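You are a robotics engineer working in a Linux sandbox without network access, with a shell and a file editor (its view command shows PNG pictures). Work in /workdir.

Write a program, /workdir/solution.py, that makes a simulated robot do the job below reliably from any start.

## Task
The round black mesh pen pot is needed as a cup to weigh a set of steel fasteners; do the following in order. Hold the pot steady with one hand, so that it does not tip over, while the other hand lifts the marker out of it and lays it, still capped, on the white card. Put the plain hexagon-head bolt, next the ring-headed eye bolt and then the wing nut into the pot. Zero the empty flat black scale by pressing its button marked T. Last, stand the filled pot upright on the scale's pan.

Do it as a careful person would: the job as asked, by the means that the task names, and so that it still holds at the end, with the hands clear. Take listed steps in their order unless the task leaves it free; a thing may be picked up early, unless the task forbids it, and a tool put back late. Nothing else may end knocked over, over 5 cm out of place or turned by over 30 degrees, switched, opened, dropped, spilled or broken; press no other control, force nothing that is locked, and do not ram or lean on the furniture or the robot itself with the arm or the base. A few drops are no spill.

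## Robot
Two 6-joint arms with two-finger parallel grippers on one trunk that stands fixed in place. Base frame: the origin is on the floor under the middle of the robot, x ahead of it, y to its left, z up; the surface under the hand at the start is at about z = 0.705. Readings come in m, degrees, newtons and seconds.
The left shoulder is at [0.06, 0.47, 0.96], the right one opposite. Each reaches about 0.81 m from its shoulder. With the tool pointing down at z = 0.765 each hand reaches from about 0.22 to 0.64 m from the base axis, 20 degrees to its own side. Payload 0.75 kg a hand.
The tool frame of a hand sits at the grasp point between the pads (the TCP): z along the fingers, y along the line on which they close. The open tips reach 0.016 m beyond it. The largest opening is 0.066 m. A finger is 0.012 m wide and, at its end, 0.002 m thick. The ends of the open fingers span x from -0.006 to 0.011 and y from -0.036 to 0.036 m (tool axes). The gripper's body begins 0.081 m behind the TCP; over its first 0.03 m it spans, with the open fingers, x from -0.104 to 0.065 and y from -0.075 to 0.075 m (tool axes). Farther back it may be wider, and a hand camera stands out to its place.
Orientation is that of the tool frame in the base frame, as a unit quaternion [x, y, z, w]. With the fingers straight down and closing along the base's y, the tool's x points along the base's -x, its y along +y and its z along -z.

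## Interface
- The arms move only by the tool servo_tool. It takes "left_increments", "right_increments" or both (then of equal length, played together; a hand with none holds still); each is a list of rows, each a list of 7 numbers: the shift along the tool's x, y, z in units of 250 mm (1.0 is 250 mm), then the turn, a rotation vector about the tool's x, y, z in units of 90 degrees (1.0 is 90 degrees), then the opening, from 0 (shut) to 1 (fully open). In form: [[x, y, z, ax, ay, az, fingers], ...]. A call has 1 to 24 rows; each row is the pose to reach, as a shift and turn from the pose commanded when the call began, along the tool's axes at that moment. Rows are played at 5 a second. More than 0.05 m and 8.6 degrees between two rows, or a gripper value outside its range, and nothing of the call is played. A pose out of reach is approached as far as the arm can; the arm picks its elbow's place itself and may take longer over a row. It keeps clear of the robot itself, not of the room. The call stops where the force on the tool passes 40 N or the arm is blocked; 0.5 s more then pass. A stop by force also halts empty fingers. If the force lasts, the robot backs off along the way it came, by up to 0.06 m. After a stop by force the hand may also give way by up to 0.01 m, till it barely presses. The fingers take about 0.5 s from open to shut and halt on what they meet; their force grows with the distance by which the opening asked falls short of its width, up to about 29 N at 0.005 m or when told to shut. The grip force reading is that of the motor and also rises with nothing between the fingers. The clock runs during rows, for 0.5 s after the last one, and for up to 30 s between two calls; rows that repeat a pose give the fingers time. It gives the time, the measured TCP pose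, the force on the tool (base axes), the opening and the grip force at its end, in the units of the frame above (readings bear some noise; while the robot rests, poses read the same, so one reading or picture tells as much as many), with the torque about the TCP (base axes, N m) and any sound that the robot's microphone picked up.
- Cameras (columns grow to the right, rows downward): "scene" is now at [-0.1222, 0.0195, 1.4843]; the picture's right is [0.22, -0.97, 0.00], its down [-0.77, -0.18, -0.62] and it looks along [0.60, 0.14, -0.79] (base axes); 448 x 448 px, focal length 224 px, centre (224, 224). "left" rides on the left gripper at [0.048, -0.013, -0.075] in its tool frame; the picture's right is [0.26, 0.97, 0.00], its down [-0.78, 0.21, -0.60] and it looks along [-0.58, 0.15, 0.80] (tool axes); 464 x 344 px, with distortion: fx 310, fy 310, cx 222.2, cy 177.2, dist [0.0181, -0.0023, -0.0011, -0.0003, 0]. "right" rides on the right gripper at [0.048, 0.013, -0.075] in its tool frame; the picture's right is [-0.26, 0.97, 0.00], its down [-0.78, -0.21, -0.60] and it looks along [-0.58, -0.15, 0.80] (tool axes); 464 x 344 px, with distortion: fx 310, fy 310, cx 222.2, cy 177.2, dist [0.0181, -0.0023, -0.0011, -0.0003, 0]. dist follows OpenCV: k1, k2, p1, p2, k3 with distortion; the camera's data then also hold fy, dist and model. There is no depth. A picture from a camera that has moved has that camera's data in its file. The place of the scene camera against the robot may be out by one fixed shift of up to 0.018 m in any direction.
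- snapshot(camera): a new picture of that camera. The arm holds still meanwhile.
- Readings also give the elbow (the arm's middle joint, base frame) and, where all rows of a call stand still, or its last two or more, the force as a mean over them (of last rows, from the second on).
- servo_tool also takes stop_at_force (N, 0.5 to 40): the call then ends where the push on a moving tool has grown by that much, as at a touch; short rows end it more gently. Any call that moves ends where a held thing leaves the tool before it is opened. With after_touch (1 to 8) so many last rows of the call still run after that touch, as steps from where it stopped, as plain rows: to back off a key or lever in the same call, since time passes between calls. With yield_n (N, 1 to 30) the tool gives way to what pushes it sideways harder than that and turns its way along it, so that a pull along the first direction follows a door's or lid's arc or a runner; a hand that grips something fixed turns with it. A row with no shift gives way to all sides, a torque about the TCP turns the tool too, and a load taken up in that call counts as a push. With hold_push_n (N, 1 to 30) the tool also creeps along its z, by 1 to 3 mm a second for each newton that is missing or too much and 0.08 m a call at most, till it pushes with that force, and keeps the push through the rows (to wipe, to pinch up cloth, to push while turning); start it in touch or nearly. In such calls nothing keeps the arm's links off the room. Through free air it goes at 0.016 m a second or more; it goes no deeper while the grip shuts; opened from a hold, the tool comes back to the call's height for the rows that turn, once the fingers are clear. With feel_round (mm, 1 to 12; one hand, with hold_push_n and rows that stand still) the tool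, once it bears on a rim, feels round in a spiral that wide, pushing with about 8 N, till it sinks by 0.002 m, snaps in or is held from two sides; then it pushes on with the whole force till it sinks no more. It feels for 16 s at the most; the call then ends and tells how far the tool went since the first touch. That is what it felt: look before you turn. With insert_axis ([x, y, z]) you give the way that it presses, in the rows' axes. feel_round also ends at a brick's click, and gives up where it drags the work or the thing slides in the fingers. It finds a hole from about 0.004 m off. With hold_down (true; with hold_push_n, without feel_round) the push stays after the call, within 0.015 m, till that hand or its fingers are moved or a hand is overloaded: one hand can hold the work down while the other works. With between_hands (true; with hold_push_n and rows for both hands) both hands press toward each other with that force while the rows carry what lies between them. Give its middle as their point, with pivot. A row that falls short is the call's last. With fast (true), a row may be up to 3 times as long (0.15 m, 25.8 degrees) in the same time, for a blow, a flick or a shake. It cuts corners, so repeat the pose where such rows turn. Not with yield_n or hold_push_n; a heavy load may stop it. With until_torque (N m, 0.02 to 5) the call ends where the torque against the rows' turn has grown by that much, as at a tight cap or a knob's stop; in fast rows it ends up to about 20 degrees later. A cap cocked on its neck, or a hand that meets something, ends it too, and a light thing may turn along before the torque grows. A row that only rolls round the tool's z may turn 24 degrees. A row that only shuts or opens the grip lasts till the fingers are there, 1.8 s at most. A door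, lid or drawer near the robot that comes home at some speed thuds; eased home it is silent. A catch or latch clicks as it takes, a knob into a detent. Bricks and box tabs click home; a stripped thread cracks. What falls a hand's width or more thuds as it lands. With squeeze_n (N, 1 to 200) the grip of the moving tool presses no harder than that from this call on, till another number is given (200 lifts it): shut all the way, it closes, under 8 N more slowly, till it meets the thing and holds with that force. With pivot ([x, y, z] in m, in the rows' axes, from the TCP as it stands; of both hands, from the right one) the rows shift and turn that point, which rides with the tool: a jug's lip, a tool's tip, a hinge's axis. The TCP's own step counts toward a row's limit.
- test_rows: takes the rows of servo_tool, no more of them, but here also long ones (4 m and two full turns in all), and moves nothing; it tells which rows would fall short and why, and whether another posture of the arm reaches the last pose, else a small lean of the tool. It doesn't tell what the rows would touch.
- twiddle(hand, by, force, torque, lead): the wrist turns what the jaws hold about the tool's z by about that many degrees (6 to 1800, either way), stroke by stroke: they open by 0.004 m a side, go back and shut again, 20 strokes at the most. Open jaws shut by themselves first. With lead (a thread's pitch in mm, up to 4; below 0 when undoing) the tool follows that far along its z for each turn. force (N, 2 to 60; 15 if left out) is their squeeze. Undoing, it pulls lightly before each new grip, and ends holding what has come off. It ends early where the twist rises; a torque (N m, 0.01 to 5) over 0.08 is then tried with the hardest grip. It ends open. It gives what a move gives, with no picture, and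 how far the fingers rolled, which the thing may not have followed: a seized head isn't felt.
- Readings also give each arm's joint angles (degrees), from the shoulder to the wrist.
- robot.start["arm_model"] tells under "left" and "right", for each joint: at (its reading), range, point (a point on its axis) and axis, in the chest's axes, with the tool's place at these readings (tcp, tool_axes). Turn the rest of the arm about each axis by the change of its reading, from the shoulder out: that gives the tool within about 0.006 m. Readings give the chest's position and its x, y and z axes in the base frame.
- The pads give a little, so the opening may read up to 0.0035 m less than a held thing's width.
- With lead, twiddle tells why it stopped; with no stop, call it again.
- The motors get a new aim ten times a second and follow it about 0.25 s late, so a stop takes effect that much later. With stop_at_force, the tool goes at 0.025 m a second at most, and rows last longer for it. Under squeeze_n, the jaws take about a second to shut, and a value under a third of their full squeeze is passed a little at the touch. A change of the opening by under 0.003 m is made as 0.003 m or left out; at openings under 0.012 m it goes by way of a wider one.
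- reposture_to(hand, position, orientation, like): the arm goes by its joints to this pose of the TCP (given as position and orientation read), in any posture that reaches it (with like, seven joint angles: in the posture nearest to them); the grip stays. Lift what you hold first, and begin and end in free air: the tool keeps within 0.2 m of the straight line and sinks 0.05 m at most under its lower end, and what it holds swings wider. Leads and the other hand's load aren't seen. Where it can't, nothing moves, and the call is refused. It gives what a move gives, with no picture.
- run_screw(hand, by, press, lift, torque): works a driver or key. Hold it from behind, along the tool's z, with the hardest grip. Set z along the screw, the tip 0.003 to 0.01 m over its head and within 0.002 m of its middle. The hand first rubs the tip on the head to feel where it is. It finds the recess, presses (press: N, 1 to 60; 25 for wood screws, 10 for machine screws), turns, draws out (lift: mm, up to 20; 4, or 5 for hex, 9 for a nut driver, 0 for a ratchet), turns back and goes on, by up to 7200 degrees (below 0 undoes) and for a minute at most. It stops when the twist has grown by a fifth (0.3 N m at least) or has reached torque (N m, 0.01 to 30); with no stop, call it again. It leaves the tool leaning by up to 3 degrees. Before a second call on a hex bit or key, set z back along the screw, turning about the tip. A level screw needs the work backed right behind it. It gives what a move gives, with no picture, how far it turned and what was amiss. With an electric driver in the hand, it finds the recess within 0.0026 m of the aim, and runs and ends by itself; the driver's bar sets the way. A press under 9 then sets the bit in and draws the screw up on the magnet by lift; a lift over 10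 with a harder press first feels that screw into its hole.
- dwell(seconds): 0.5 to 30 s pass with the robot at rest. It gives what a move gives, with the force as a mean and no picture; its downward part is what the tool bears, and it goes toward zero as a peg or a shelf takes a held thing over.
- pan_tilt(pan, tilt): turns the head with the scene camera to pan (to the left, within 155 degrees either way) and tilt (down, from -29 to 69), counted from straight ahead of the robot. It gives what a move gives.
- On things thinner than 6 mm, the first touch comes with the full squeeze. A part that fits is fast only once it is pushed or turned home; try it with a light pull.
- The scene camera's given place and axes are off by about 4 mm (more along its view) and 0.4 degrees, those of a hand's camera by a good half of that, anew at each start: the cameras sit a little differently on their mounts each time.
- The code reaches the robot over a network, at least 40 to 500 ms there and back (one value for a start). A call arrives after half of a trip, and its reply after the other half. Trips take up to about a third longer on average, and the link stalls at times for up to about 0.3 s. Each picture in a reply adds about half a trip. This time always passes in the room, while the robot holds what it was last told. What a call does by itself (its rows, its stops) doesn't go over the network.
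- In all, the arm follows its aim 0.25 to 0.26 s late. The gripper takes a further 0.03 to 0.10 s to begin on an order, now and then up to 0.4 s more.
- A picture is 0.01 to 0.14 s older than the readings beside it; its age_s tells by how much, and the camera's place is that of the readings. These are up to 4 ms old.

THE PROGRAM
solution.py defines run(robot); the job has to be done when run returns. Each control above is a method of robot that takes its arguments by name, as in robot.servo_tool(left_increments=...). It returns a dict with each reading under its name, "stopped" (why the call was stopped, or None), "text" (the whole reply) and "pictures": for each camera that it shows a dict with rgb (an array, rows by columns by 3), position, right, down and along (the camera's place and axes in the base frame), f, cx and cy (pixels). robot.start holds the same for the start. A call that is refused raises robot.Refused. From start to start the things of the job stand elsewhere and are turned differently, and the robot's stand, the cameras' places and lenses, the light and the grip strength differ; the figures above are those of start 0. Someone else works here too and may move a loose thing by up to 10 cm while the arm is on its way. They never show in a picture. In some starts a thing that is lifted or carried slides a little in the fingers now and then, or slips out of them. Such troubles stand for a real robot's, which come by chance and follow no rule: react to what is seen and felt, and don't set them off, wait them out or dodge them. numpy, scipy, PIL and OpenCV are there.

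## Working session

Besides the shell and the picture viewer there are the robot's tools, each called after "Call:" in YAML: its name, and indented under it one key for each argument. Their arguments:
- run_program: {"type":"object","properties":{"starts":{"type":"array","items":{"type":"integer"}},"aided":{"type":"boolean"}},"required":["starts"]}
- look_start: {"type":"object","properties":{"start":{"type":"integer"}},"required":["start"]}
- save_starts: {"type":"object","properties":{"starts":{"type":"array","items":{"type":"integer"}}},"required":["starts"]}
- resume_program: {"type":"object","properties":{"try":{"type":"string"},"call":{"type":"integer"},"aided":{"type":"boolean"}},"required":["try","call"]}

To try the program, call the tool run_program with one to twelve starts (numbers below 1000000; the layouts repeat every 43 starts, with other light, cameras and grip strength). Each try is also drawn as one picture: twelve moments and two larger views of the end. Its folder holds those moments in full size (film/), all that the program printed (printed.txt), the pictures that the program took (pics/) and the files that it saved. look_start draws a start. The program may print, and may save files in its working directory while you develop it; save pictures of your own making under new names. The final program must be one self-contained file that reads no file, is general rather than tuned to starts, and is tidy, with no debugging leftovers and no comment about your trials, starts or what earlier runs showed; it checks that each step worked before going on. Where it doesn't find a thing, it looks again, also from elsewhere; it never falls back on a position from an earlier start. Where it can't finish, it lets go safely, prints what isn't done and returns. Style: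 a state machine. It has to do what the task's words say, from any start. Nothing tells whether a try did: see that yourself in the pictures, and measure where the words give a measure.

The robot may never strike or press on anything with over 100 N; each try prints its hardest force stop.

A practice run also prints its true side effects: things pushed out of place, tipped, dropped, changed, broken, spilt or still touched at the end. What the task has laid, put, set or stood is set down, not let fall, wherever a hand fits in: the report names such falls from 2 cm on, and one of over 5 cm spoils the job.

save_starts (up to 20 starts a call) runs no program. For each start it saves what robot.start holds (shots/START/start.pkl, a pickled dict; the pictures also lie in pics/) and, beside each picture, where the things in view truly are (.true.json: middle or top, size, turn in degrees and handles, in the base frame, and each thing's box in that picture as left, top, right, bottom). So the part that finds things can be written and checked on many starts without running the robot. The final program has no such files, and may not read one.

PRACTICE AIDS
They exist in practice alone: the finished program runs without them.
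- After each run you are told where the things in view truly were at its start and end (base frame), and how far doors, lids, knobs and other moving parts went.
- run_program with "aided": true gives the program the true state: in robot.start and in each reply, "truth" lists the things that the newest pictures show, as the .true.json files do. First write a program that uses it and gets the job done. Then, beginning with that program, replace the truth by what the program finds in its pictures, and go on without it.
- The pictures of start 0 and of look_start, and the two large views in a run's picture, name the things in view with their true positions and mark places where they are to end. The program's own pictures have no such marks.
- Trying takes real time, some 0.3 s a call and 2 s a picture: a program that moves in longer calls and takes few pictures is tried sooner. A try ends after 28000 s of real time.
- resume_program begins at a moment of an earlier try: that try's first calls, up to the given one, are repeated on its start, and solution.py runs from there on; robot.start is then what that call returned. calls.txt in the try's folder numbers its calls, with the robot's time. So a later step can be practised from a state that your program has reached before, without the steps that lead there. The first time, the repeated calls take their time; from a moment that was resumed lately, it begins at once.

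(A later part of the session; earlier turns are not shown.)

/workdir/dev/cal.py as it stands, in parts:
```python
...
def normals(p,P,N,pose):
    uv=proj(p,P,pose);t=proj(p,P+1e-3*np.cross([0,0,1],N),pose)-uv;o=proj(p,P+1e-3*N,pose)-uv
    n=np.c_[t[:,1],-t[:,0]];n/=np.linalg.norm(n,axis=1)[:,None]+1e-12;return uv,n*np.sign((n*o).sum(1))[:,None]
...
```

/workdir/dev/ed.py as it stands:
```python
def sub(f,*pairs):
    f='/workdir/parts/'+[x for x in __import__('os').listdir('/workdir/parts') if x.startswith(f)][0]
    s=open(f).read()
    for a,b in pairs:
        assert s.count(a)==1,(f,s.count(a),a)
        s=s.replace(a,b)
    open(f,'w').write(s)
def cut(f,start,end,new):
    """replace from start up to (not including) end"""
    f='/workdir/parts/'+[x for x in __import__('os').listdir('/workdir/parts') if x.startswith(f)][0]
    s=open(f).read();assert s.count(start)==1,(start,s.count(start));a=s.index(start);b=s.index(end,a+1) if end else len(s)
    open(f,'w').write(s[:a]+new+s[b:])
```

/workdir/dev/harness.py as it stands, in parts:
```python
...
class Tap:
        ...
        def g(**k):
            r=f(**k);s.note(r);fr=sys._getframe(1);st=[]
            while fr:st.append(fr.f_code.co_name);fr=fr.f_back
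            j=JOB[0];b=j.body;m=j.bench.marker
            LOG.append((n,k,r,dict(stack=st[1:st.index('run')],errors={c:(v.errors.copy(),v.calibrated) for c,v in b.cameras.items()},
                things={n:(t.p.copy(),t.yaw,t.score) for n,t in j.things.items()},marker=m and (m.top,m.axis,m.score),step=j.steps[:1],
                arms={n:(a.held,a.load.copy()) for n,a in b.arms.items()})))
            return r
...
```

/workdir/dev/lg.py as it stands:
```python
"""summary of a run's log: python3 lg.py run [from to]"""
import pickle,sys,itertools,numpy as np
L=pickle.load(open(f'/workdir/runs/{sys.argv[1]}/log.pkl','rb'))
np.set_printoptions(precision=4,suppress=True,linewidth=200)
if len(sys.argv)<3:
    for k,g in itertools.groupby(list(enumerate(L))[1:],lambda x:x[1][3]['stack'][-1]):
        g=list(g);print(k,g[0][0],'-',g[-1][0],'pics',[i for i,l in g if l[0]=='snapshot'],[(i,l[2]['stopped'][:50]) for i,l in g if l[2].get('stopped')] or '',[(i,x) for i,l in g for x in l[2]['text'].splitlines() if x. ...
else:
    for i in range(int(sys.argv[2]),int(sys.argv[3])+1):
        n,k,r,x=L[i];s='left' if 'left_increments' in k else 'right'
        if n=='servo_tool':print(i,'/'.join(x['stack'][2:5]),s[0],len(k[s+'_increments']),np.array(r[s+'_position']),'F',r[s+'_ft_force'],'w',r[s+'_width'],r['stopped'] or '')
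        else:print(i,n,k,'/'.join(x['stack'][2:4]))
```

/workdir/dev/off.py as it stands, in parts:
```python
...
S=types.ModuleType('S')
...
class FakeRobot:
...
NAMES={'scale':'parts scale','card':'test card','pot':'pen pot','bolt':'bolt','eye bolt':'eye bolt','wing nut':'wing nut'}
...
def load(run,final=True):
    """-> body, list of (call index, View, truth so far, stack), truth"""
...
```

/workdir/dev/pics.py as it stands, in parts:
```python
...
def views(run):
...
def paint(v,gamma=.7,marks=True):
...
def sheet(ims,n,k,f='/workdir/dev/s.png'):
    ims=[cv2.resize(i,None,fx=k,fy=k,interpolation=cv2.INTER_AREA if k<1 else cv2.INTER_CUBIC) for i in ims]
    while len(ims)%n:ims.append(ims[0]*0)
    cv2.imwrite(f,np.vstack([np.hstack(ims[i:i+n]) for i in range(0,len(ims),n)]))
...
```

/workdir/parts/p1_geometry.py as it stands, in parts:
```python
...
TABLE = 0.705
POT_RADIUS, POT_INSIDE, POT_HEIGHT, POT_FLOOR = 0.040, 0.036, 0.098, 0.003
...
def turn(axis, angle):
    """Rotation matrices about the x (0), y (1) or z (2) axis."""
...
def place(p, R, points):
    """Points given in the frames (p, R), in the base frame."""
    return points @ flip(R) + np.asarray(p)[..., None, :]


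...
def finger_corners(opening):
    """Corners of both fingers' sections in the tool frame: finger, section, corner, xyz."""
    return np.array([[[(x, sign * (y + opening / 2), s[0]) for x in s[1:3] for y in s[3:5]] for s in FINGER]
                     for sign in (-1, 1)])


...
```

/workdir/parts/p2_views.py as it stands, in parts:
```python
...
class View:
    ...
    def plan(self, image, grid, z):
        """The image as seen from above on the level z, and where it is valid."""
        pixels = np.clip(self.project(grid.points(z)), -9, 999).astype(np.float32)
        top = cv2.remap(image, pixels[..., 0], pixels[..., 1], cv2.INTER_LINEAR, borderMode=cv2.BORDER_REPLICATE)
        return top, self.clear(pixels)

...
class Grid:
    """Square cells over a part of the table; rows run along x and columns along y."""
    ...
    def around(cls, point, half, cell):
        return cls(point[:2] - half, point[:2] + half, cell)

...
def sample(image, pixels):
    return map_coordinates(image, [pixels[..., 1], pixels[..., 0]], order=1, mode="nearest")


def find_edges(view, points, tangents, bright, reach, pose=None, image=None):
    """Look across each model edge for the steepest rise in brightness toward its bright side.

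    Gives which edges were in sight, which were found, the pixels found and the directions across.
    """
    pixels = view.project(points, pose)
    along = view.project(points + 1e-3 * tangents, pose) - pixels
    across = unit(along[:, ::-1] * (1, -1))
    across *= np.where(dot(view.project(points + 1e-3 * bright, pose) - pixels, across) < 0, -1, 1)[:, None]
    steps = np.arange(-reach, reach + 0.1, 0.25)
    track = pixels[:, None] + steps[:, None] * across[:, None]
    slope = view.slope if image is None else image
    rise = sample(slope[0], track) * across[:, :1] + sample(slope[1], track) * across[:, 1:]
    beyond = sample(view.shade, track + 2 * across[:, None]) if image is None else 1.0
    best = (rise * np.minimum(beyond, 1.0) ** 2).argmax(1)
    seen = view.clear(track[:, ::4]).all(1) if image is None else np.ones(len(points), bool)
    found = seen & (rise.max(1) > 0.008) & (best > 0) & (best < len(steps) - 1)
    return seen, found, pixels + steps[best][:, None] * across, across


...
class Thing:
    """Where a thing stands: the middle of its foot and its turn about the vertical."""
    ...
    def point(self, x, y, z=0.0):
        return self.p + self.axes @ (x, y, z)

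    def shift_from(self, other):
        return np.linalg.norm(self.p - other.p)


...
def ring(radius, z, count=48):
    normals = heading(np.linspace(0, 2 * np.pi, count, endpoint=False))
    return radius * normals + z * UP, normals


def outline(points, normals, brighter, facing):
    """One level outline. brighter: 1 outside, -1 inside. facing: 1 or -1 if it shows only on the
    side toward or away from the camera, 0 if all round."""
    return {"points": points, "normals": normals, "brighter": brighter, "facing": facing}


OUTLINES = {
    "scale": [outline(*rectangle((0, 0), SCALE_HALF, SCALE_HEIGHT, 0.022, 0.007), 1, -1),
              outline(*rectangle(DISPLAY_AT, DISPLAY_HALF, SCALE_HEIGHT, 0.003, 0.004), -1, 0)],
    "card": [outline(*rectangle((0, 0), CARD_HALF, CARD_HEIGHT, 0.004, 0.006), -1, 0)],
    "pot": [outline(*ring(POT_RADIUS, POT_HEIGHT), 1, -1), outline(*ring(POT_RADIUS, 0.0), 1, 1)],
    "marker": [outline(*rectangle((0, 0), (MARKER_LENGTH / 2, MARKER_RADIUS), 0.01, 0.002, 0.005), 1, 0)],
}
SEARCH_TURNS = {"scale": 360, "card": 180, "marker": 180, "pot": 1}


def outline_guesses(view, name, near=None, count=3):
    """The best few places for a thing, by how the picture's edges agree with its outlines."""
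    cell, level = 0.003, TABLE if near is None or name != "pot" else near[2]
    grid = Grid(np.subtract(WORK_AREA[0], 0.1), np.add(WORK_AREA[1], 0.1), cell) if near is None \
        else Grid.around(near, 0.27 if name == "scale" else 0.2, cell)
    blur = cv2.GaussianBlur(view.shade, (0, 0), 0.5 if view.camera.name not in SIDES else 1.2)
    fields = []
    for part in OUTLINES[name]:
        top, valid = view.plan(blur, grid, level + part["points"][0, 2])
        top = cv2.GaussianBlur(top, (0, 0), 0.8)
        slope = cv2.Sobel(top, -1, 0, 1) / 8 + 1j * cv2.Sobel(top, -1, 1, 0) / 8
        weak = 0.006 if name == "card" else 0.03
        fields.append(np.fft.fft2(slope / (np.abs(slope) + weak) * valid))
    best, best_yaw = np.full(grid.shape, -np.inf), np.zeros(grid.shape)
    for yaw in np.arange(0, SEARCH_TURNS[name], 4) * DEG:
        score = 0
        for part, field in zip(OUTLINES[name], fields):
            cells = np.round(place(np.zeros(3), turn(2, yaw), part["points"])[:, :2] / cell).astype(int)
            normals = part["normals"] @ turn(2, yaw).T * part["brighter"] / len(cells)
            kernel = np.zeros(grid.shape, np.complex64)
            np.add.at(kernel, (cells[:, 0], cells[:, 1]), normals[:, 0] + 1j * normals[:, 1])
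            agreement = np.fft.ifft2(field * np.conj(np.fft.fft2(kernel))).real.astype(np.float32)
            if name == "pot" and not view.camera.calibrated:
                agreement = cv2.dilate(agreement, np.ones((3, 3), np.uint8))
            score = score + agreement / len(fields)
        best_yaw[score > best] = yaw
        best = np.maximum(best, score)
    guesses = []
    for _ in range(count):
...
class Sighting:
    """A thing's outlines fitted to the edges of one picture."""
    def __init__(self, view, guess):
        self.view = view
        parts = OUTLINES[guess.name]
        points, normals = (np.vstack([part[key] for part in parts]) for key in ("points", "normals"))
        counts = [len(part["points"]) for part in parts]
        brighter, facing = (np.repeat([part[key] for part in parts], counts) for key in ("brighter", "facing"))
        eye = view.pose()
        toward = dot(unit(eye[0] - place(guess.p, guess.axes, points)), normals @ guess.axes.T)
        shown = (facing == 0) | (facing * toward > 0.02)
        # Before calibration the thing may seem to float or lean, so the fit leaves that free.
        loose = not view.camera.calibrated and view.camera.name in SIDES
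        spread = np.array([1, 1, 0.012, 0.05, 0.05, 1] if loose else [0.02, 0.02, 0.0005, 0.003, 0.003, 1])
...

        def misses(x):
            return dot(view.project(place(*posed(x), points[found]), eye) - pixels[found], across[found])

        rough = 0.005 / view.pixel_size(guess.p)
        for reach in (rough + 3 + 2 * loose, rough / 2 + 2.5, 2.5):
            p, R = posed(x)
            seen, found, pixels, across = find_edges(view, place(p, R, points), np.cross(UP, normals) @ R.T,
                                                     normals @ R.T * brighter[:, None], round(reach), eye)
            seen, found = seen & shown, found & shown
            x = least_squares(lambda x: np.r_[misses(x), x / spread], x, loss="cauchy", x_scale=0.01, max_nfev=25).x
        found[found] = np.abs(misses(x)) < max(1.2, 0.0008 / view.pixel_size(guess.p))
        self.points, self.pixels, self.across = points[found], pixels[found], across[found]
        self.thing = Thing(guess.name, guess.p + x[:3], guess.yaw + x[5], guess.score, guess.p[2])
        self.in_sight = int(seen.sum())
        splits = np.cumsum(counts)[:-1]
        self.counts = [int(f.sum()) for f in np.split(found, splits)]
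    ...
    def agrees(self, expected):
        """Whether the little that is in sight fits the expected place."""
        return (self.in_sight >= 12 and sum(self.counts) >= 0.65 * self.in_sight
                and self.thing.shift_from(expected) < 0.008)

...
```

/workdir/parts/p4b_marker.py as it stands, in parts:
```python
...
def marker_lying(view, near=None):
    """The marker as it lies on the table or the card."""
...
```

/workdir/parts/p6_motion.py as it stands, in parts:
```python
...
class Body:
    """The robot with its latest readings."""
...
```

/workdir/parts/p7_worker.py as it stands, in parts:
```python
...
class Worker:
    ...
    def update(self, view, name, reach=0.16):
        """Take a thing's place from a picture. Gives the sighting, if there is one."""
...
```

View /workdir/dev/s.png

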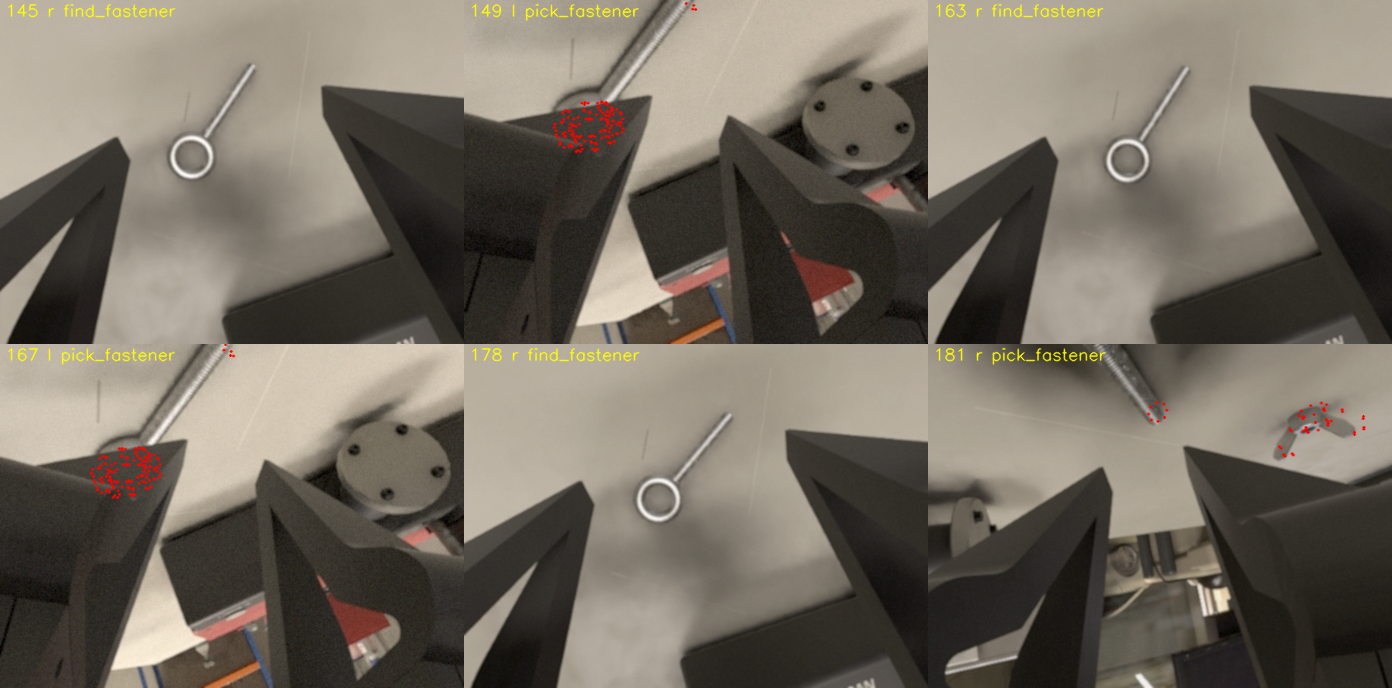

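```bash
cd /workdir/dev && cat > t14.py <<'E'
from off import *
run=sys.argv[1]
L=pickle.load(open(f'/workdir/runs/{run}/log.pkl','rb'));b=S.Body(FakeRobot(L[0][2]));T={}
for c,v in b.cameras.items():v.errors,v.calibrated=L[-1][3]['errors'][c]
for i,(n,k,r,x) in enumerate(L):
    for t in r.get('truth',[]):T[t['name']]=t
    b.readings.update(r)
    if n=='servo_tool' and x['stack'][2]=='grip' and 'pick' in x['stack'] and k.get('squeeze_n'):
        a=b.arms['left' if 'left_increments' in k else 'right'];p,R=a.pose;name=x['step'][0]
        pr=L[i-1][2];w=pr[a.side+'_width']
        f=S.place(p,R,S.finger_corners(a.width).reshape(-1,3));bd=S.place(p,R,S.BODY_POINTS)
        end=p+R@S.FINGER_END
        s=''
        if name in NAMES and NAMES[name] in T:
            t=T[NAMES[name]];c=np.array(t['centre']);yaw=np.radians(t['yaw']);s='end in thing %s'%(1e3*(end-c)@S.turn(2,yaw))
        print(i,name,a.side,'w %.1f'%(a.width*1e3),'z',R[:,2],'x',R[:,0],'yz %.2f'%R[2,1],'low finger %.1f'%(1e3*(f[:,2].min()-S.TABLE)),'body %.1f'%(1e3*(bd[:,2].min()-S.TABLE)),'end %.1f'%(1e3*(end[2]-S.TABLE)),s, 'q',np.round(a.q/S.DEG))
E
for r in 010_start0 011_start27 011_start28 011_start2 011_start9; do echo $r; python3 t14.py $r; done
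```

```text
010_start0
94 bolt right w 8.6 z [ 0.32  -0.215 -0.923] x [-0.888  0.272 -0.371] yz -0.10 low finger -0.2 body 53.8 end 2.6 end in thing [ 3.053  0.801 -6.373] q [ 58.  35. 115. -40.  37. 110.]
124 eye bolt right w 6.6 z [ 0.364 -0.405 -0.839] x [-0.561  0.623 -0.545] yz -0.00 low finger -0.1 body 39.1 end 2.9 end in thing [15.74  -1.297 -1.054] q [ 62.  57.  71. -33.  69. 127.]
153 wing nut left w 11.7 z [ 0.008 -0.376 -0.926] x [-0.001  0.927 -0.376] yz 0.01 low finger 1.5 body 57.6 end 3.6 end in thing [ 2.485  3.724 -6.352] q [-30.  55.  70. -26.  46.  77.]
011_start27
98 bolt left w 8.4 z [-0.418  0.054 -0.907] x [-0.723  0.586  0.367] yz -0.21 low finger -0.4 body 42.8 end 2.9 end in thing [15.013  0.67  -6.11 ] q [-59.  56.  69. -20.  72. -13.]
157 eye bolt left w 0.0 z [ 0.329 -0.502 -0.8  ] x [ 0.468  0.823 -0.323] yz 0.50 low finger 3.2 body 31.2 end 6.5 end in thing [21.312  9.551  2.477] q [-40.  64.  56. -23.  26.  92.]
173 eye bolt left w 0.0 z [ 0.33  -0.506 -0.797] x [ 0.468  0.821 -0.327] yz 0.51 low finger 2.6 body 29.9 end 5.9 end in thing [19.435 10.617  1.939] q [-40.  66.  53. -23.  27.  91.]
188 eye bolt right w 6.5 z [ 0.624  0.306 -0.719] x [-0.646 -0.315 -0.695] yz 0.00 low finger 2.6 body 23.0 end 6.4 end in thing [19.081  8.077  1.417] q [ 47.  65.  58. -46.  21.  60.]
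011_start28
102 bolt right w 8.3 z [ 0.203  0.516 -0.832] x [-0.462 -0.699 -0.546] yz 0.10 low finger 0.7 body 37.3 end 4.4 end in thing [-4.967  0.032 -4.577] q [ 28.  52.  82.  50.  28. -71.]
162 eye bolt left w 6.4 z [ 0.37  -0.421 -0.828] x [-0.399  0.733 -0.551] yz 0.10 low finger -0.1 body 35.5 end 3.5 end in thing [28.926 -4.818 -0.481] q [-44.  63.  57.  -7.  25.  21.]
190 wing nut left w 11.5 z [ 0.534 -0.13  -0.835] x [-0.757  0.366 -0.541] yz 0.10 low finger -1.0 body 36.2 end 2.9 end in thing [ 5.246 -7.815 -7.145] q [-39.  57.  71.  33.  25. -42.]
011_start2
96 bolt right w 8.2 z [ 0.23   0.499 -0.836] x [0.342 0.763 0.549] yz 0.00 low finger 1.5 body 23.7 end 4.2 end in thing [12.579 -1.729 -4.751] q [  7.  31. 142. 112.  30.  11.]
122 eye bolt right w 6.6 z [-0.107  0.189 -0.976] x [ 0.843 -0.503 -0.19 ] yz -0.11 low finger 1.8 body 70.5 end 3.5 end in thing [17.414 -2.601 -0.537] q [  23.   60.   57.   14.   65. -131.]
011_start9
95 bolt right w 8.4 z [-0.035 -0.372 -0.928] x [-0.094 -0.923  0.373] yz -0.00 low finger 0.3 body 49.5 end 2.2 end in thing [15.695  0.109 -6.829] q [ 61.  53.  75.  -9.  72. -19.]
```

```bash
cd /workdir/dev && cat > t15.py <<'E'
from off import *
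run=sys.argv[1]
L=pickle.load(open(f'/workdir/runs/{run}/log.pkl','rb'));T={};last={}
for i,(n,k,r,x) in enumerate(L):
    for t in r.get('truth',[]):
        if t['name'] in T and np.abs(np.subtract(t['centre'],T[t['name']]['centre'])).max()>.002 and 'true' in sys.argv:print('   ',i,'TRUE moved',t['name'],t['centre'],t['yaw'])
        T[t['name']]=t
    if not x:continue
    for name,(p,yaw,sc) in x['things'].items():
        if name in last and np.allclose(last[name],p):continue
        last[name]=p
        t=T.get(NAMES.get(name,name))
        if t and (len(sys.argv)<3 or name in sys.argv[2:]):print(i,name,'est',p[:2],'%.0f'%(yaw/S.DEG),'sc %.2f'%sc,'true',t['centre'],t['yaw'],'err',(p[:2]-t['centre'][:2])*1e3)
print(list(T))
E
python3 t15.py 011_start27 'eye bolt' marker true; python3 t15.py 011_start28 marker 'eye bolt' 'wing nut' bolt
```

```text
Traceback (most recent call last):
  File "/workdir/dev/t15.py", line 6, in <module>
    if t['name'] in T and np.abs(np.subtract(t['centre'],T[t['name']]['centre'])).max()>.002 and 'true' in sys.argv:print('   ',i,'TRUE moved',t['name'],t['centre'],t['yaw'])
                                             ~^^^^^^^^^^
KeyError: 'centre'
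Traceback (most recent call last):
  File "/workdir/dev/t15.py", line 6, in <module>
    if t['name'] in T and np.abs(np.subtract(t['centre'],T[t['name']]['centre'])).max()>.002 and 'true' in sys.argv:print('   ',i,'TRUE moved',t['name'],t['centre'],t['yaw'])
                                             ~^^^^^^^^^^
KeyError: 'centre'
```

```bash
cd /workdir/dev && sed -i "s/        if t\['name'\] in T and np/        if 'centre' not in t:continue\n        if t['name'] in T and np/" t15.py && python3 t15.py 011_start27 'eye bolt' marker true; python3 t15.py 011_start28 marker 'eye bolt' 'wing nut' bolt
```

```text
39 eye bolt est [ 0.541 -0.007] 42 sc 0.84 true [0.544, -0.013, 0.709] 40.0 err [-3.  6.]
    48 TRUE moved pen pot [0.501, 0.098, 0.754] -87.0
    48 TRUE moved marker [0.49, 0.098, 0.768] -179.0
    48 TRUE moved marker cap [0.47, 0.096, 0.816] -179.0
    63 TRUE moved marker [0.493, 0.097, 0.771] -178.0
    63 TRUE moved marker cap [0.472, 0.096, 0.819] -178.0
    65 TRUE moved marker [0.46, 0.096, 0.887] -178.0
    65 TRUE moved marker cap [0.44, 0.096, 0.935] -178.0
    66 TRUE moved marker [0.387, 0.134, 1.022] -15.0
    66 TRUE moved marker cap [0.398, 0.084, 1.011] -15.0
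    67 TRUE moved marker [0.379, 0.125, 0.81] 13.0
    67 TRUE moved marker cap [0.39, 0.075, 0.81] 13.0
    68 TRUE moved marker [0.375, 0.121, 0.763] 15.0
    68 TRUE moved marker cap [0.385, 0.07, 0.764] 15.0
    70 TRUE moved marker [0.375, 0.122, 0.73] 14.0
    70 TRUE moved marker cap [0.385, 0.071, 0.73] 14.0
    71 TRUE moved marker [0.374, 0.12, 0.723] 15.0
    71 TRUE moved marker cap [0.384, 0.069, 0.724] 15.0
    72 TRUE moved marker [0.374, 0.122, 0.72] 15.0
    72 TRUE moved marker cap [0.384, 0.071, 0.721] 15.0
    76 TRUE moved marker [0.382, 0.124, 0.716] 10.0
    76 TRUE moved test card [0.374, 0.121, 0.706] -63.0
    76 TRUE moved marker cap [0.39, 0.073, 0.716] 10.0
    77 TRUE moved marker [0.38, 0.122, 0.716] 10.0
    77 TRUE moved marker cap [0.388, 0.071, 0.716] 10.0
80 marker est [0.375 0.125] -80 sc 0.45 true [0.38, 0.122, 0.716] 10.0 err [-5.425  3.019]
    82 TRUE moved pen pot [0.504, 0.098, 0.754] -87.0
    98 TRUE moved bolt [0.25, 0.023, 0.714] 146.0
    99 TRUE moved bolt [0.25, 0.021, 0.789] 146.0
    100 TRUE moved bolt [0.499, 0.098, 0.849] -80.0
    101 TRUE moved bolt [0.508, 0.095, 0.839] -79.0
    102 TRUE moved bolt [0.505, 0.097, 0.831] -80.0
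    104 TRUE moved bolt [0.504, 0.099, 0.832] -80.0
    106 TRUE moved bolt [0.504, 0.098, 0.826] -80.0
    107 TRUE moved bolt [0.504, 0.095, 0.824] -80.0
    108 TRUE moved bolt [0.506, 0.094, 0.78] -80.0
    110 TRUE moved pen pot [0.501, 0.098, 0.754] -87.0
    110 TRUE moved bolt [0.506, 0.083, 0.718] 5.0
    127 TRUE moved pen pot [0.499, 0.098, 0.754] -90.0
    127 TRUE moved bolt [0.502, 0.083, 0.718] 2.0
    129 TRUE moved pen pot [0.494, 0.102, 0.784] -91.0
    129 TRUE moved bolt [0.496, 0.086, 0.748] 0.0
    130 TRUE moved pen pot [0.499, 0.098, 0.798] -91.0
    130 TRUE moved bolt [0.502, 0.083, 0.762] 1.0
    131 TRUE moved pen pot [0.306, -0.005, 0.803] -91.0
    131 TRUE moved bolt [0.308, -0.021, 0.768] 1.0
    132 TRUE moved pen pot [0.3, -0.001, 0.797] -91.0
    132 TRUE moved bolt [0.302, -0.016, 0.761] 0.0
    133 TRUE moved pen pot [0.298, -0.001, 0.767] -92.0
    133 TRUE moved bolt [0.3, -0.016, 0.73] 0.0
    134 TRUE moved pen pot [0.297, -0.001, 0.761] -92.0
    134 TRUE moved bolt [0.3, -0.017, 0.725] 0.0
    135 TRUE moved pen pot [0.298, -0.002, 0.756] -91.0
    135 TRUE moved bolt [0.301, -0.018, 0.72] 1.0
    136 TRUE moved bolt [0.301, -0.018, 0.718] 1.0
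    139 TRUE moved pen pot [0.295, -0.008, 0.754] -93.0
    139 TRUE moved bolt [0.298, -0.022, 0.718] -1.0
    157 TRUE moved eye bolt [0.547, -0.016, 0.709] 43.0
164 eye bolt est [ 0.544 -0.01 ] 42 sc 0.87 true [0.547, -0.017, 0.709] 42.0 err [-3.  7.]
    173 TRUE moved eye bolt [0.55, -0.019, 0.709] 35.0
179 eye bolt est [ 0.547 -0.013] 36 sc 0.87 true [0.55, -0.019, 0.709] 35.0 err [-3.  6.]
    189 TRUE moved eye bolt [0.55, -0.016, 0.779] 25.0
    190 TRUE moved eye bolt [0.299, -0.009, 0.871] 123.0
    191 TRUE moved eye bolt [0.299, -0.004, 0.862] 121.0
    192 TRUE moved eye bolt [0.298, -0.006, 0.86] 121.0
    196 TRUE moved eye bolt [0.297, -0.008, 0.878] 122.0
    197 TRUE moved eye bolt [0.292, 0.0, 0.888] 160.0
    200 TRUE moved eye bolt [0.254, 0.006, 0.879] 53.0
    203 TRUE moved eye bolt [0.396, -0.061, 0.9] 156.0
    206 TRUE moved eye bolt [0.32, -0.005, 0.895] -31.0
    207 TRUE moved eye bolt [0.317, 0.017, 0.888] -83.0
    210 TRUE moved eye bolt [0.267, 0.041, 0.873] -66.0
    213 TRUE moved eye bolt [0.307, -0.001, 0.89] 42.0
    216 TRUE moved eye bolt [0.335, -0.022, 0.868] 147.0
    219 TRUE moved eye bolt [0.212, 0.004, 0.898] 63.0
    222 TRUE moved eye bolt [0.276, 0.031, 0.881] -49.0
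    225 TRUE moved eye bolt [0.338, 0.011, 0.879] -114.0
    228 TRUE moved eye bolt [0.306, -0.005, 0.868] 41.0
    231 TRUE moved eye bolt [0.264, 0.017, 0.86] -5.0
    234 TRUE moved eye bolt [0.408, -0.071, 0.895] 85.0
    237 TRUE moved eye bolt [0.278, -0.044, 0.865] 62.0
    240 TRUE moved eye bolt [0.287, 0.01, 0.88] -103.0
    243 TRUE moved eye bolt [0.287, -0.008, 0.882] 16.0
    246 TRUE moved eye bolt [0.295, -0.029, 0.871] 139.0
    249 TRUE moved eye bolt [0.194, 0.062, 0.918] -96.0
    252 TRUE moved eye bolt [0.214, -0.017, 0.868] 73.0
    254 TRUE moved eye bolt [0.296, -0.007, 0.893] 121.0
    255 TRUE moved eye bolt [0.297, -0.005, 0.862] 122.0
    256 TRUE moved eye bolt [0.297, -0.006, 0.859] 122.0
    259 TRUE moved eye bolt [0.296, -0.008, 0.855] 122.0
    260 TRUE moved eye bolt [0.295, -0.01, 0.874] 123.0
    261 TRUE moved eye bolt [0.291, 0.0, 0.887] 161.0
    264 TRUE moved eye bolt [0.252, 0.005, 0.879] 53.0
    267 TRUE moved eye bolt [0.395, -0.063, 0.898] 156.0
    270 TRUE moved eye bolt [0.301, -0.049, 0.863] 87.0
    273 TRUE moved eye bolt [0.288, 0.009, 0.877] -103.0
    276 TRUE moved eye bolt [0.294, 0.013, 0.905] -82.0
    279 TRUE moved eye bolt [0.277, 0.01, 0.866] -1.0
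    282 TRUE moved eye bolt [0.301, -0.086, 0.904] 86.0
    285 TRUE moved eye bolt [0.34, -0.035, 0.871] 172.0
    288 TRUE moved eye bolt [0.248, -0.029, 0.855] 61.0
    291 TRUE moved eye bolt [0.548, -0.015, 0.8] 25.0
    292 TRUE moved eye bolt [0.55, -0.02, 0.743] 25.0
    293 TRUE moved eye bolt [0.552, -0.018, 0.724] 25.0
    293 TRUE moved battery pack [1.0, -0.102, 0.752] -90.0
    294 TRUE moved eye bolt [0.551, -0.018, 0.722] 25.0
    294 TRUE moved battery pack [0.775, -0.156, 0.789] -90.0
    294 TRUE moved battery pack [1.0, -0.102, 0.752] -90.0
    295 TRUE moved eye bolt [0.551, -0.019, 0.718] 25.0
    295 TRUE moved battery pack [0.775, -0.156, 0.789] -90.0
    296 TRUE moved eye bolt [0.551, -0.018, 0.716] 25.0
    297 TRUE moved eye bolt [0.549, -0.017, 0.713] 25.0
    298 TRUE moved eye bolt [0.55, -0.018, 0.709] 25.0
    301 TRUE moved battery pack [1.0, -0.102, 0.752] -90.0
    302 TRUE moved battery pack [0.775, -0.156, 0.789] -90.0
['pen pot', 'marker', 'test card', 'eye bolt', 'wing nut', 'parts scale tare button', 'scanner power key', 'scanner scan key', 'parts scale', 'marker cap', 'laptop space key', 'laptop', 'laptop enter key', 'laptop lid', 'bolt', 'battery latch', 'red scanner panel', 'battery pack']
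41 wing nut est [0.58  0.121] 162 sc 0.84 true [0.581, 0.113, 0.715] 159.0 err [-1.  8.]
41 bolt est [ 0.533 -0.125] 242 sc 0.84 true [0.531, -0.135, 0.714] -122.0 err [ 2. 10.]
83 marker est [ 0.276 -0.014] 146 sc 0.42 true [0.251, 0.0, 0.716] -126.0 err [ 25.323 -13.546]
92 bolt est [ 0.532 -0.129] 240 sc 0.90 true [0.531, -0.135, 0.714] -122.0 err [1. 6.]
123 eye bolt est [ 0.545 -0.021] 112 sc 0.88 true [0.545, -0.028, 0.709] 111.0 err [0. 7.]
181 wing nut est [0.581 0.121] 158 sc 0.76 true [0.581, 0.113, 0.715] 159.0 err [0. 8.]
['pen pot', 'test card', 'bolt', 'eye bolt', 'wing nut', 'marker cap', 'parts scale', 'laptop enter key', 'laptop', 'laptop space key', 'laptop lid', 'marker', 'parts scale tare button', 'scanner power key', 'scanner scan key', 'battery latch', 'battery pack', 'laptop power key', 'red scanner panel']
```

```bash
cd /workdir/dev && cat > t16.py <<'E'
from pics import *
ims=[]
for run in ['010_start0','011_start27','011_start28','011_start2','011_start9']:
    V=views(run)
    for i,v in V.items():
        if v.stack[-1]=='check_marker':
            m=S.marker_lying(v,v.things['card'].p);v.things['marker']=m
            print(run,i,m.p,m.yaw/S.DEG,m.score,v.T['marker']['centre'],[(g.p[:2],round(g.yaw/S.DEG),round(float(g.score),2)) for g in S.outline_guesses(v,'marker',v.things['card'].p,4)])
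            ims.append(paint(v))
sheet(ims,3,1)
E
python3 t16.py
```

```text
010_start0 78 [0.242 0.071 0.705] -73.14631239359859 0.4225210514554908 [0.238, 0.074, 0.716] [(array([0.248, 0.053]), 108, 0.67), (array([0.242, 0.08 ]), 104, 0.53), (array([0.257, 0.026]), 108, 0.47), (array([0.233, 0.107]), 108, 0.34)]
011_start27 79 [0.375 0.125 0.705] -80.2648116437594 0.44657508219550107 [0.38, 0.122, 0.716] [(array([0.377, 0.107]), 100, 0.61), (array([0.374, 0.134]), 100, 0.55), (array([0.383, 0.08 ]), 100, 0.42), (array([0.368, 0.161]), 100, 0.39)]
011_start28 82 [ 0.276 -0.014  0.705] 145.5212429917334 0.4226387093961552 [0.251, 0.0, 0.716] [(array([ 0.27 , -0.009]), 144, 0.62), (array([0.243, 0.009]), 148, 0.48), (array([ 0.297, -0.027]), 148, 0.43), (array([ 0.33 , -0.048]), 148, 0.32)]
011_start2 77 [ 0.267 -0.161  0.705] 96.98129560076308 0.4133226921756473 [0.271, -0.163, 0.716] [(array([ 0.269, -0.156]), 96, 0.62), (array([ 0.266, -0.129]), 96, 0.51), (array([ 0.272, -0.183]), 96, 0.45), (array([ 0.263, -0.102]), 96, 0.38)]
011_start9 76 [0.278 0.005 0.705] 76.80210142988906 0.4206995254278453 [0.277, 0.002, 0.716] [(array([0.283, 0.023]), 76, 0.7), (array([ 0.277, -0.004]), 76, 0.56), (array([0.304, 0.092]), 72, 0.53), (array([0.289, 0.05 ]), 76, 0.52)]
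```

View /workdir/dev/s.png

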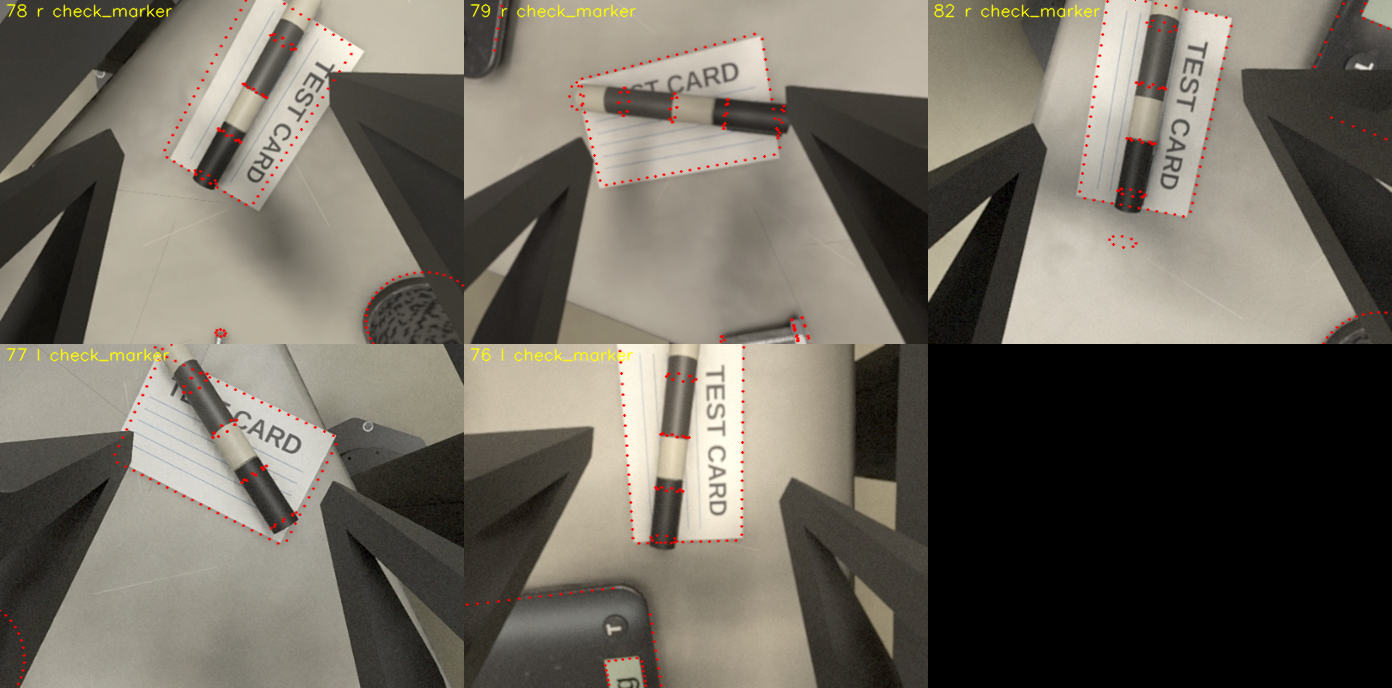

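```bash
cd /workdir/dev && python3 lg.py 011_start2 | sed -n 7,14p | cut -c1-200;  python3 lg.py 011_start9 | sed -n 7,12p | cut -c1-200; cat > t17.py <<'E'
from pics import *
ims=[]
for run,ii in [('011_start2',None),('011_start9',None),('011_start27',None)]:
    V=views(run);n=0;prev=None
    for i,v in V.items():
        if v.stack[2]=='insert_fastener' and v.camera.name=='scene' and n<1:
            ims+=[paint(prev),paint(v)];n+=1
            nxt=[u for j,u in V.items() if j>i and u.camera.name!='scene'][0];ims.append(paint(nxt))
        prev=v
sheet(ims,3,1)
E
python3 t17.py
```

```text
find_fastener 81 - 84 pics [82, 84]  
pick_fastener 85 - 97 pics [90]  
insert_fastener 98 - 108 pics [102, 105, 106]  
check_fastener 109 - 110 pics [110]  
find_fastener 111 - 112 pics [112]  
pick_fastener 113 - 123 pics [116]  
insert_fastener 124 - 127 pics [126, 127]  
carefully 128 - 129 pics []  
find_fastener 81 - 84 pics [82, 84]  
pick_fastener 85 - 96 pics [87]  
insert_fastener 97 - 105 pics [100, 101, 104, 105]  
carefully 106 - 108 pics []  
insert_fastener 109 - 125 pics [110, 111, 113, 114, 116, 119, 120, 124, 125]  
carefully 126 - 127 pics []  Traceback (most recent call last):
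  File "/workdir/dev/t17.py", line 6, in <module>
    if v.stack[2]=='insert_fastener' and v.camera.name=='scene' and n<1:
       ~~~~~~~^^^
IndexError: list index out of range
```

View /workdir/dev/s.png

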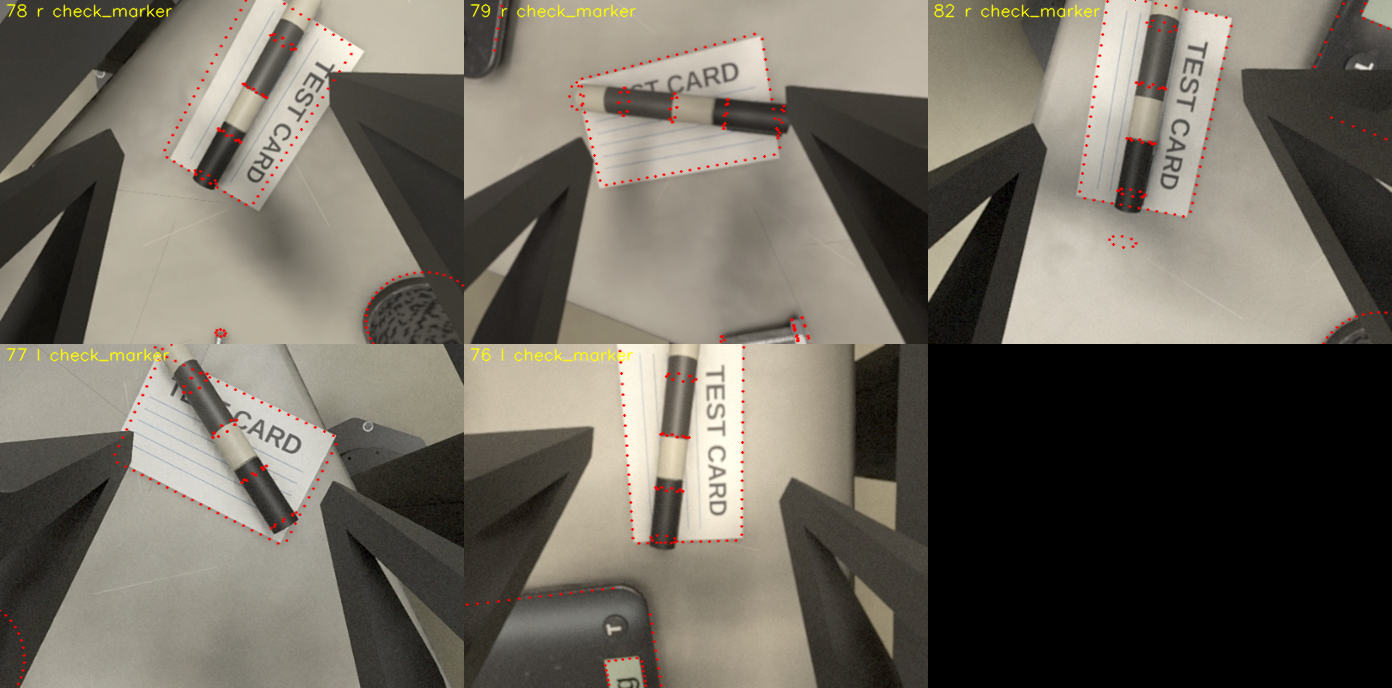

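```bash
cd /workdir/dev && python3 - <<'E'
from pics import *
ims=[]
for run,ii in [('011_start2',(126,127)),('011_start9',(104,105)),('011_start27',(193,194))]:
    V=views(run)
    nxt=[u for j,u in V.items() if j>ii[1] and u.camera.name!='scene'][0]
    ims+=[paint(V[ii[0]]),paint(V[ii[1]]),paint(nxt)]
sheet(ims,3,1)
E
```

```text
(no output)
```

View /workdir/dev/s.png

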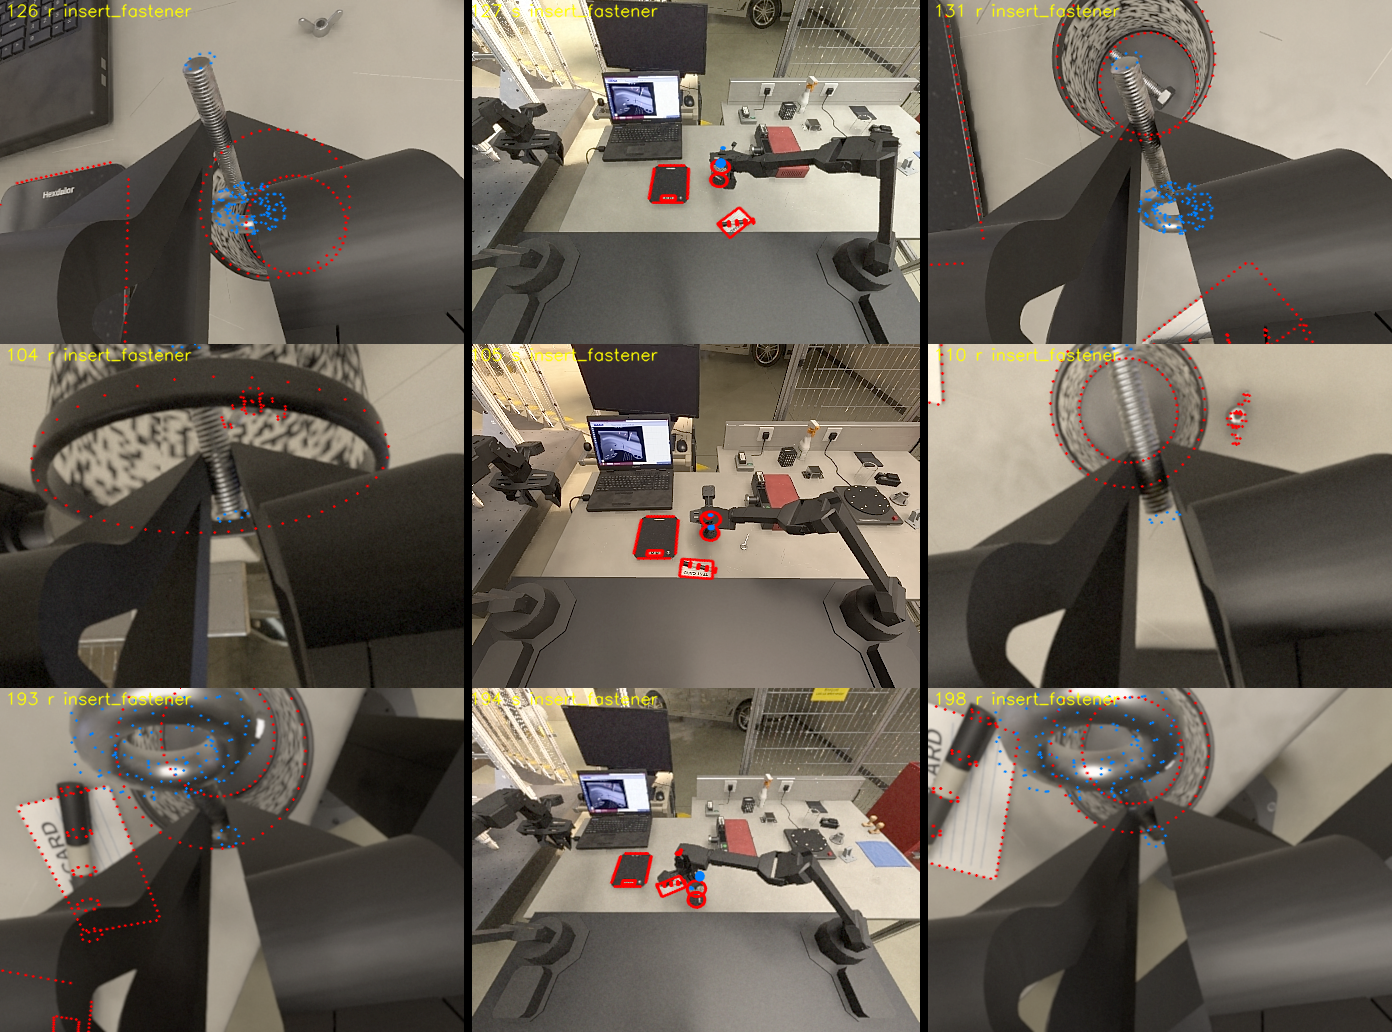

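```bash
cd /workdir/dev && cat > e1.py <<'E'
from ed import *
sub('p2',
('''def find_edges(view, points, tangents, bright, reach, pose=None, image=None):
    """Look across each model edge for the steepest rise in brightness toward its bright side.
''','''def find_edges(view, points, tangents, bright, reach, pose=None, image=None, either=False):
    """Look across each model edge for the steepest rise in brightness toward its bright side, or either side.
'''),
('''    beyond = sample(view.shade, track + 2 * across[:, None]) if image is None else 1.0
''','''    rise = np.abs(rise) if either else rise
    beyond = sample(view.shade, track + 2 * across[:, None]) if image is None and not either else 1.0
'''),
('''SEARCH_TURNS = {"scale": 360, "card": 180, "marker": 180, "pot": 1}
''','''# On the scale the pot is dark against dark: only its rim shows, with either side the brighter.
RIM = [outline(*ring(POT_RADIUS, POT_HEIGHT), 1, 0)]
SEARCH_TURNS = {"scale": 360, "card": 180, "marker": 180, "pot": 1}


def outlines(name, level):
    return RIM if name == "pot" and level > TABLE else OUTLINES[name]
'''),
('''    fields = []
    for part in OUTLINES[name]:''','''    parts, fields = outlines(name, level), []
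    power = 2 if parts is RIM else 1
    for part in parts:'''),
('fields.append(np.fft.fft2(slope / (np.abs(slope) + weak) * valid))','fields.append(np.fft.fft2((slope / (np.abs(slope) + weak / power ** 2)) ** power * valid))'),
('for part, field in zip(OUTLINES[name], fields):','for part, field in zip(parts, fields):'),
('''part["brighter"] / len(cells)
''','''part["brighter"]
'''),
('normals[:, 0] + 1j * normals[:, 1])','(normals[:, 0] + 1j * normals[:, 1]) ** power / len(cells))'),
('        parts = OUTLINES[guess.name]\n','        parts = outlines(guess.name, guess.p[2])\n'),
('''                                                     normals @ R.T * brighter[:, None], round(reach), eye)''',
'''                                                     normals @ R.T * brighter[:, None], round(reach), eye,
                                                     either=parts is RIM)'''),
('''        return (self.in_sight >= 12 and sum(self.counts) >= 0.65 * self.in_sight
                and self.thing.shift_from(expected) < 0.008)''',
'''        return sum(self.counts) >= max(6, 0.6 * self.in_sight + 1) and self.thing.shift_from(expected) < 0.008'''),
)
E
python3 e1.py && cat > t18.py <<'E'
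from pics import *
for run in sys.argv[1:]:
    V=views(run)
    for i,v in V.items():
        if v.stack[-1] in('check_pot','zero_scale') or (v.stack[-1]=='weigh_pot' and i>250 and v.camera.name!='scene'):
            pan=S.Thing('pot',v.things['scale'].point(*S.PAN_AT),0,level=S.TABLE+S.SCALE_HEIGHT)
            g=[g for g in S.outline_guesses(v,'pot',pan.p,3)]
            s=S.Sighting(v,g[0])
            print(run,i,v.stack[-1],[(np.round((x.p-pan.p)[:2]*1e3),round(float(x.score),2)) for x in g[:2]],s.in_sight,s.counts,s.convincing,np.round((s.thing.p-pan.p)[:2]*1e3))
E
python3 t18.py 010_start0 011_start28
```

```text
010_start0 171 zero_scale [(array([19., 16.]), 0.35), (array([-29.,  13.]), 0.3)] 48 [12] False [15. 14.]
010_start0 175 zero_scale [(array([-119.,   16.]), 0.11), (array([-173.,  -53.]), 0.09)] 7 [0] False [-119.   16.]
010_start0 222 check_pot [(array([  4., -11.]), 0.44), (array([-56.,  16.]), 0.35)] 36 [18] False [ 5. -6.]
011_start28 206 zero_scale [(array([-2., 31.]), 0.36), (array([82., 91.]), 0.36)] 48 [19] False [-5. 27.]
011_start28 210 zero_scale [(array([-86., -89.]), 0.07), (array([-80., -62.]), 0.07)] 7 [2] False [-88. -88.]
011_start28 249 check_pot [(array([-2., -8.]), 0.46), (array([ 4., 37.]), 0.34)] 48 [34] False [ -0. -12.]
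011_start28 251 check_pot [(array([ 1., -8.]), 0.43), (array([-26.,  10.]), 0.34)] 39 [24] False [ -2. -12.]
011_start28 253 weigh_pot [(array([ -5., -11.]), 0.38), (array([ 1., 16.]), 0.29)] 39 [33] True [ -1. -13.]
011_start28 256 weigh_pot [(array([  4., -17.]), 0.47), (array([-20.,  82.]), 0.3)] 44 [25] False [ -0. -14.]
011_start28 260 weigh_pot [(array([  1., -11.]), 0.67), (array([-32.,  43.]), 0.34)] 48 [45] True [ -1. -11.]
011_start28 263 weigh_pot [(array([ -2., -11.]), 0.47), (array([40., 67.]), 0.36)] 43 [34] True [ -1. -13.]
011_start28 266 weigh_pot [(array([  1., -14.]), 0.49), (array([-29.,  58.]), 0.35)] 44 [33] True [  1. -14.]
011_start28 268 check_pot [(array([  1., -11.]), 0.45), (array([-35., -14.]), 0.33)] 48 [41] True [ -1. -13.]
011_start28 270 check_pot [(array([  4., -14.]), 0.41), (array([64., 55.]), 0.35)] 48 [33] False [ 3. -9.]
011_start28 272 weigh_pot [(array([-2., -8.]), 0.43), (array([ 58., -68.]), 0.22)] 43 [35] True [ -1. -12.]
011_start28 275 weigh_pot [(array([  1., -14.]), 0.45), (array([-197.,  109.]), 0.26)] 48 [33] False [ -1. -12.]
011_start28 279 weigh_pot [(array([  1., -11.]), 0.67), (array([-17.,  67.]), 0.34)] 46 [39] True [ -1. -11.]
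011_start28 282 weigh_pot [(array([ -2., -11.]), 0.56), (array([46., 52.]), 0.3)] 41 [28] False [  0. -15.]
011_start28 285 weigh_pot [(array([-26.,  79.]), 0.34), (array([  4., -17.]), 0.29)] 48 [17] False [-22.  78.]
011_start28 287 check_pot [(array([  1., -11.]), 0.49), (array([91., 97.]), 0.37)] 48 [35] False [ -1. -11.]
011_start28 289 check_pot [(array([  1., -11.]), 0.53), (array([10., 67.]), 0.45)] 47 [22] False [-3. -8.]
011_start28 291 weigh_pot [(array([ -2., -14.]), 0.45), (array([ 4., 19.]), 0.37)] 38 [32] True [ -1. -11.]
011_start28 294 weigh_pot [(array([  4., -14.]), 0.42), (array([37., 70.]), 0.36)] 33 [21] False [  3. -13.]
011_start28 298 weigh_pot [(array([  1., -14.]), 0.81), (array([-65.,  85.]), 0.4)] 48 [43] True [ -1. -12.]
011_start28 301 weigh_pot [(array([ -2., -14.]), 0.46), (array([-32.,   4.]), 0.33)] 33 [29] True [  1. -12.]
011_start28 304 weigh_pot [(array([-26.,  82.]), 0.34), (array([  1., -11.]), 0.3)] 38 [14] False [-24.  77.]
011_start28 306 check_pot [(array([  1., -14.]), 0.44), (array([-38., -14.]), 0.31)] 48 [42] True [ -1. -12.]
011_start28 308 check_pot [(array([ -2., -11.]), 0.58), (array([ 37., -23.]), 0.31)] 48 [34] False [-2. -9.]
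```

```bash
cd /workdir/dev && python3 - <<'E'
from pics import *
ims=[]
for run,ii in [('010_start0',(171,222)),('011_start28',(249,251,260,270,289,308))]:
    V=views(run)
    for i in ii:
        v=V[i];pan=v.things['scale'].point(*S.PAN_AT,S.SCALE_HEIGHT)
        g=S.Grid.around(pan,.07,.0004);top,_=v.plan(v.rgb,g,pan[2]+S.POT_HEIGHT)
        ims.append(((top/255.)**.7*255).astype(np.uint8)[:350,:350,::-1].copy())
sheet(ims,4,1)
E
```

```text
(no output)
```

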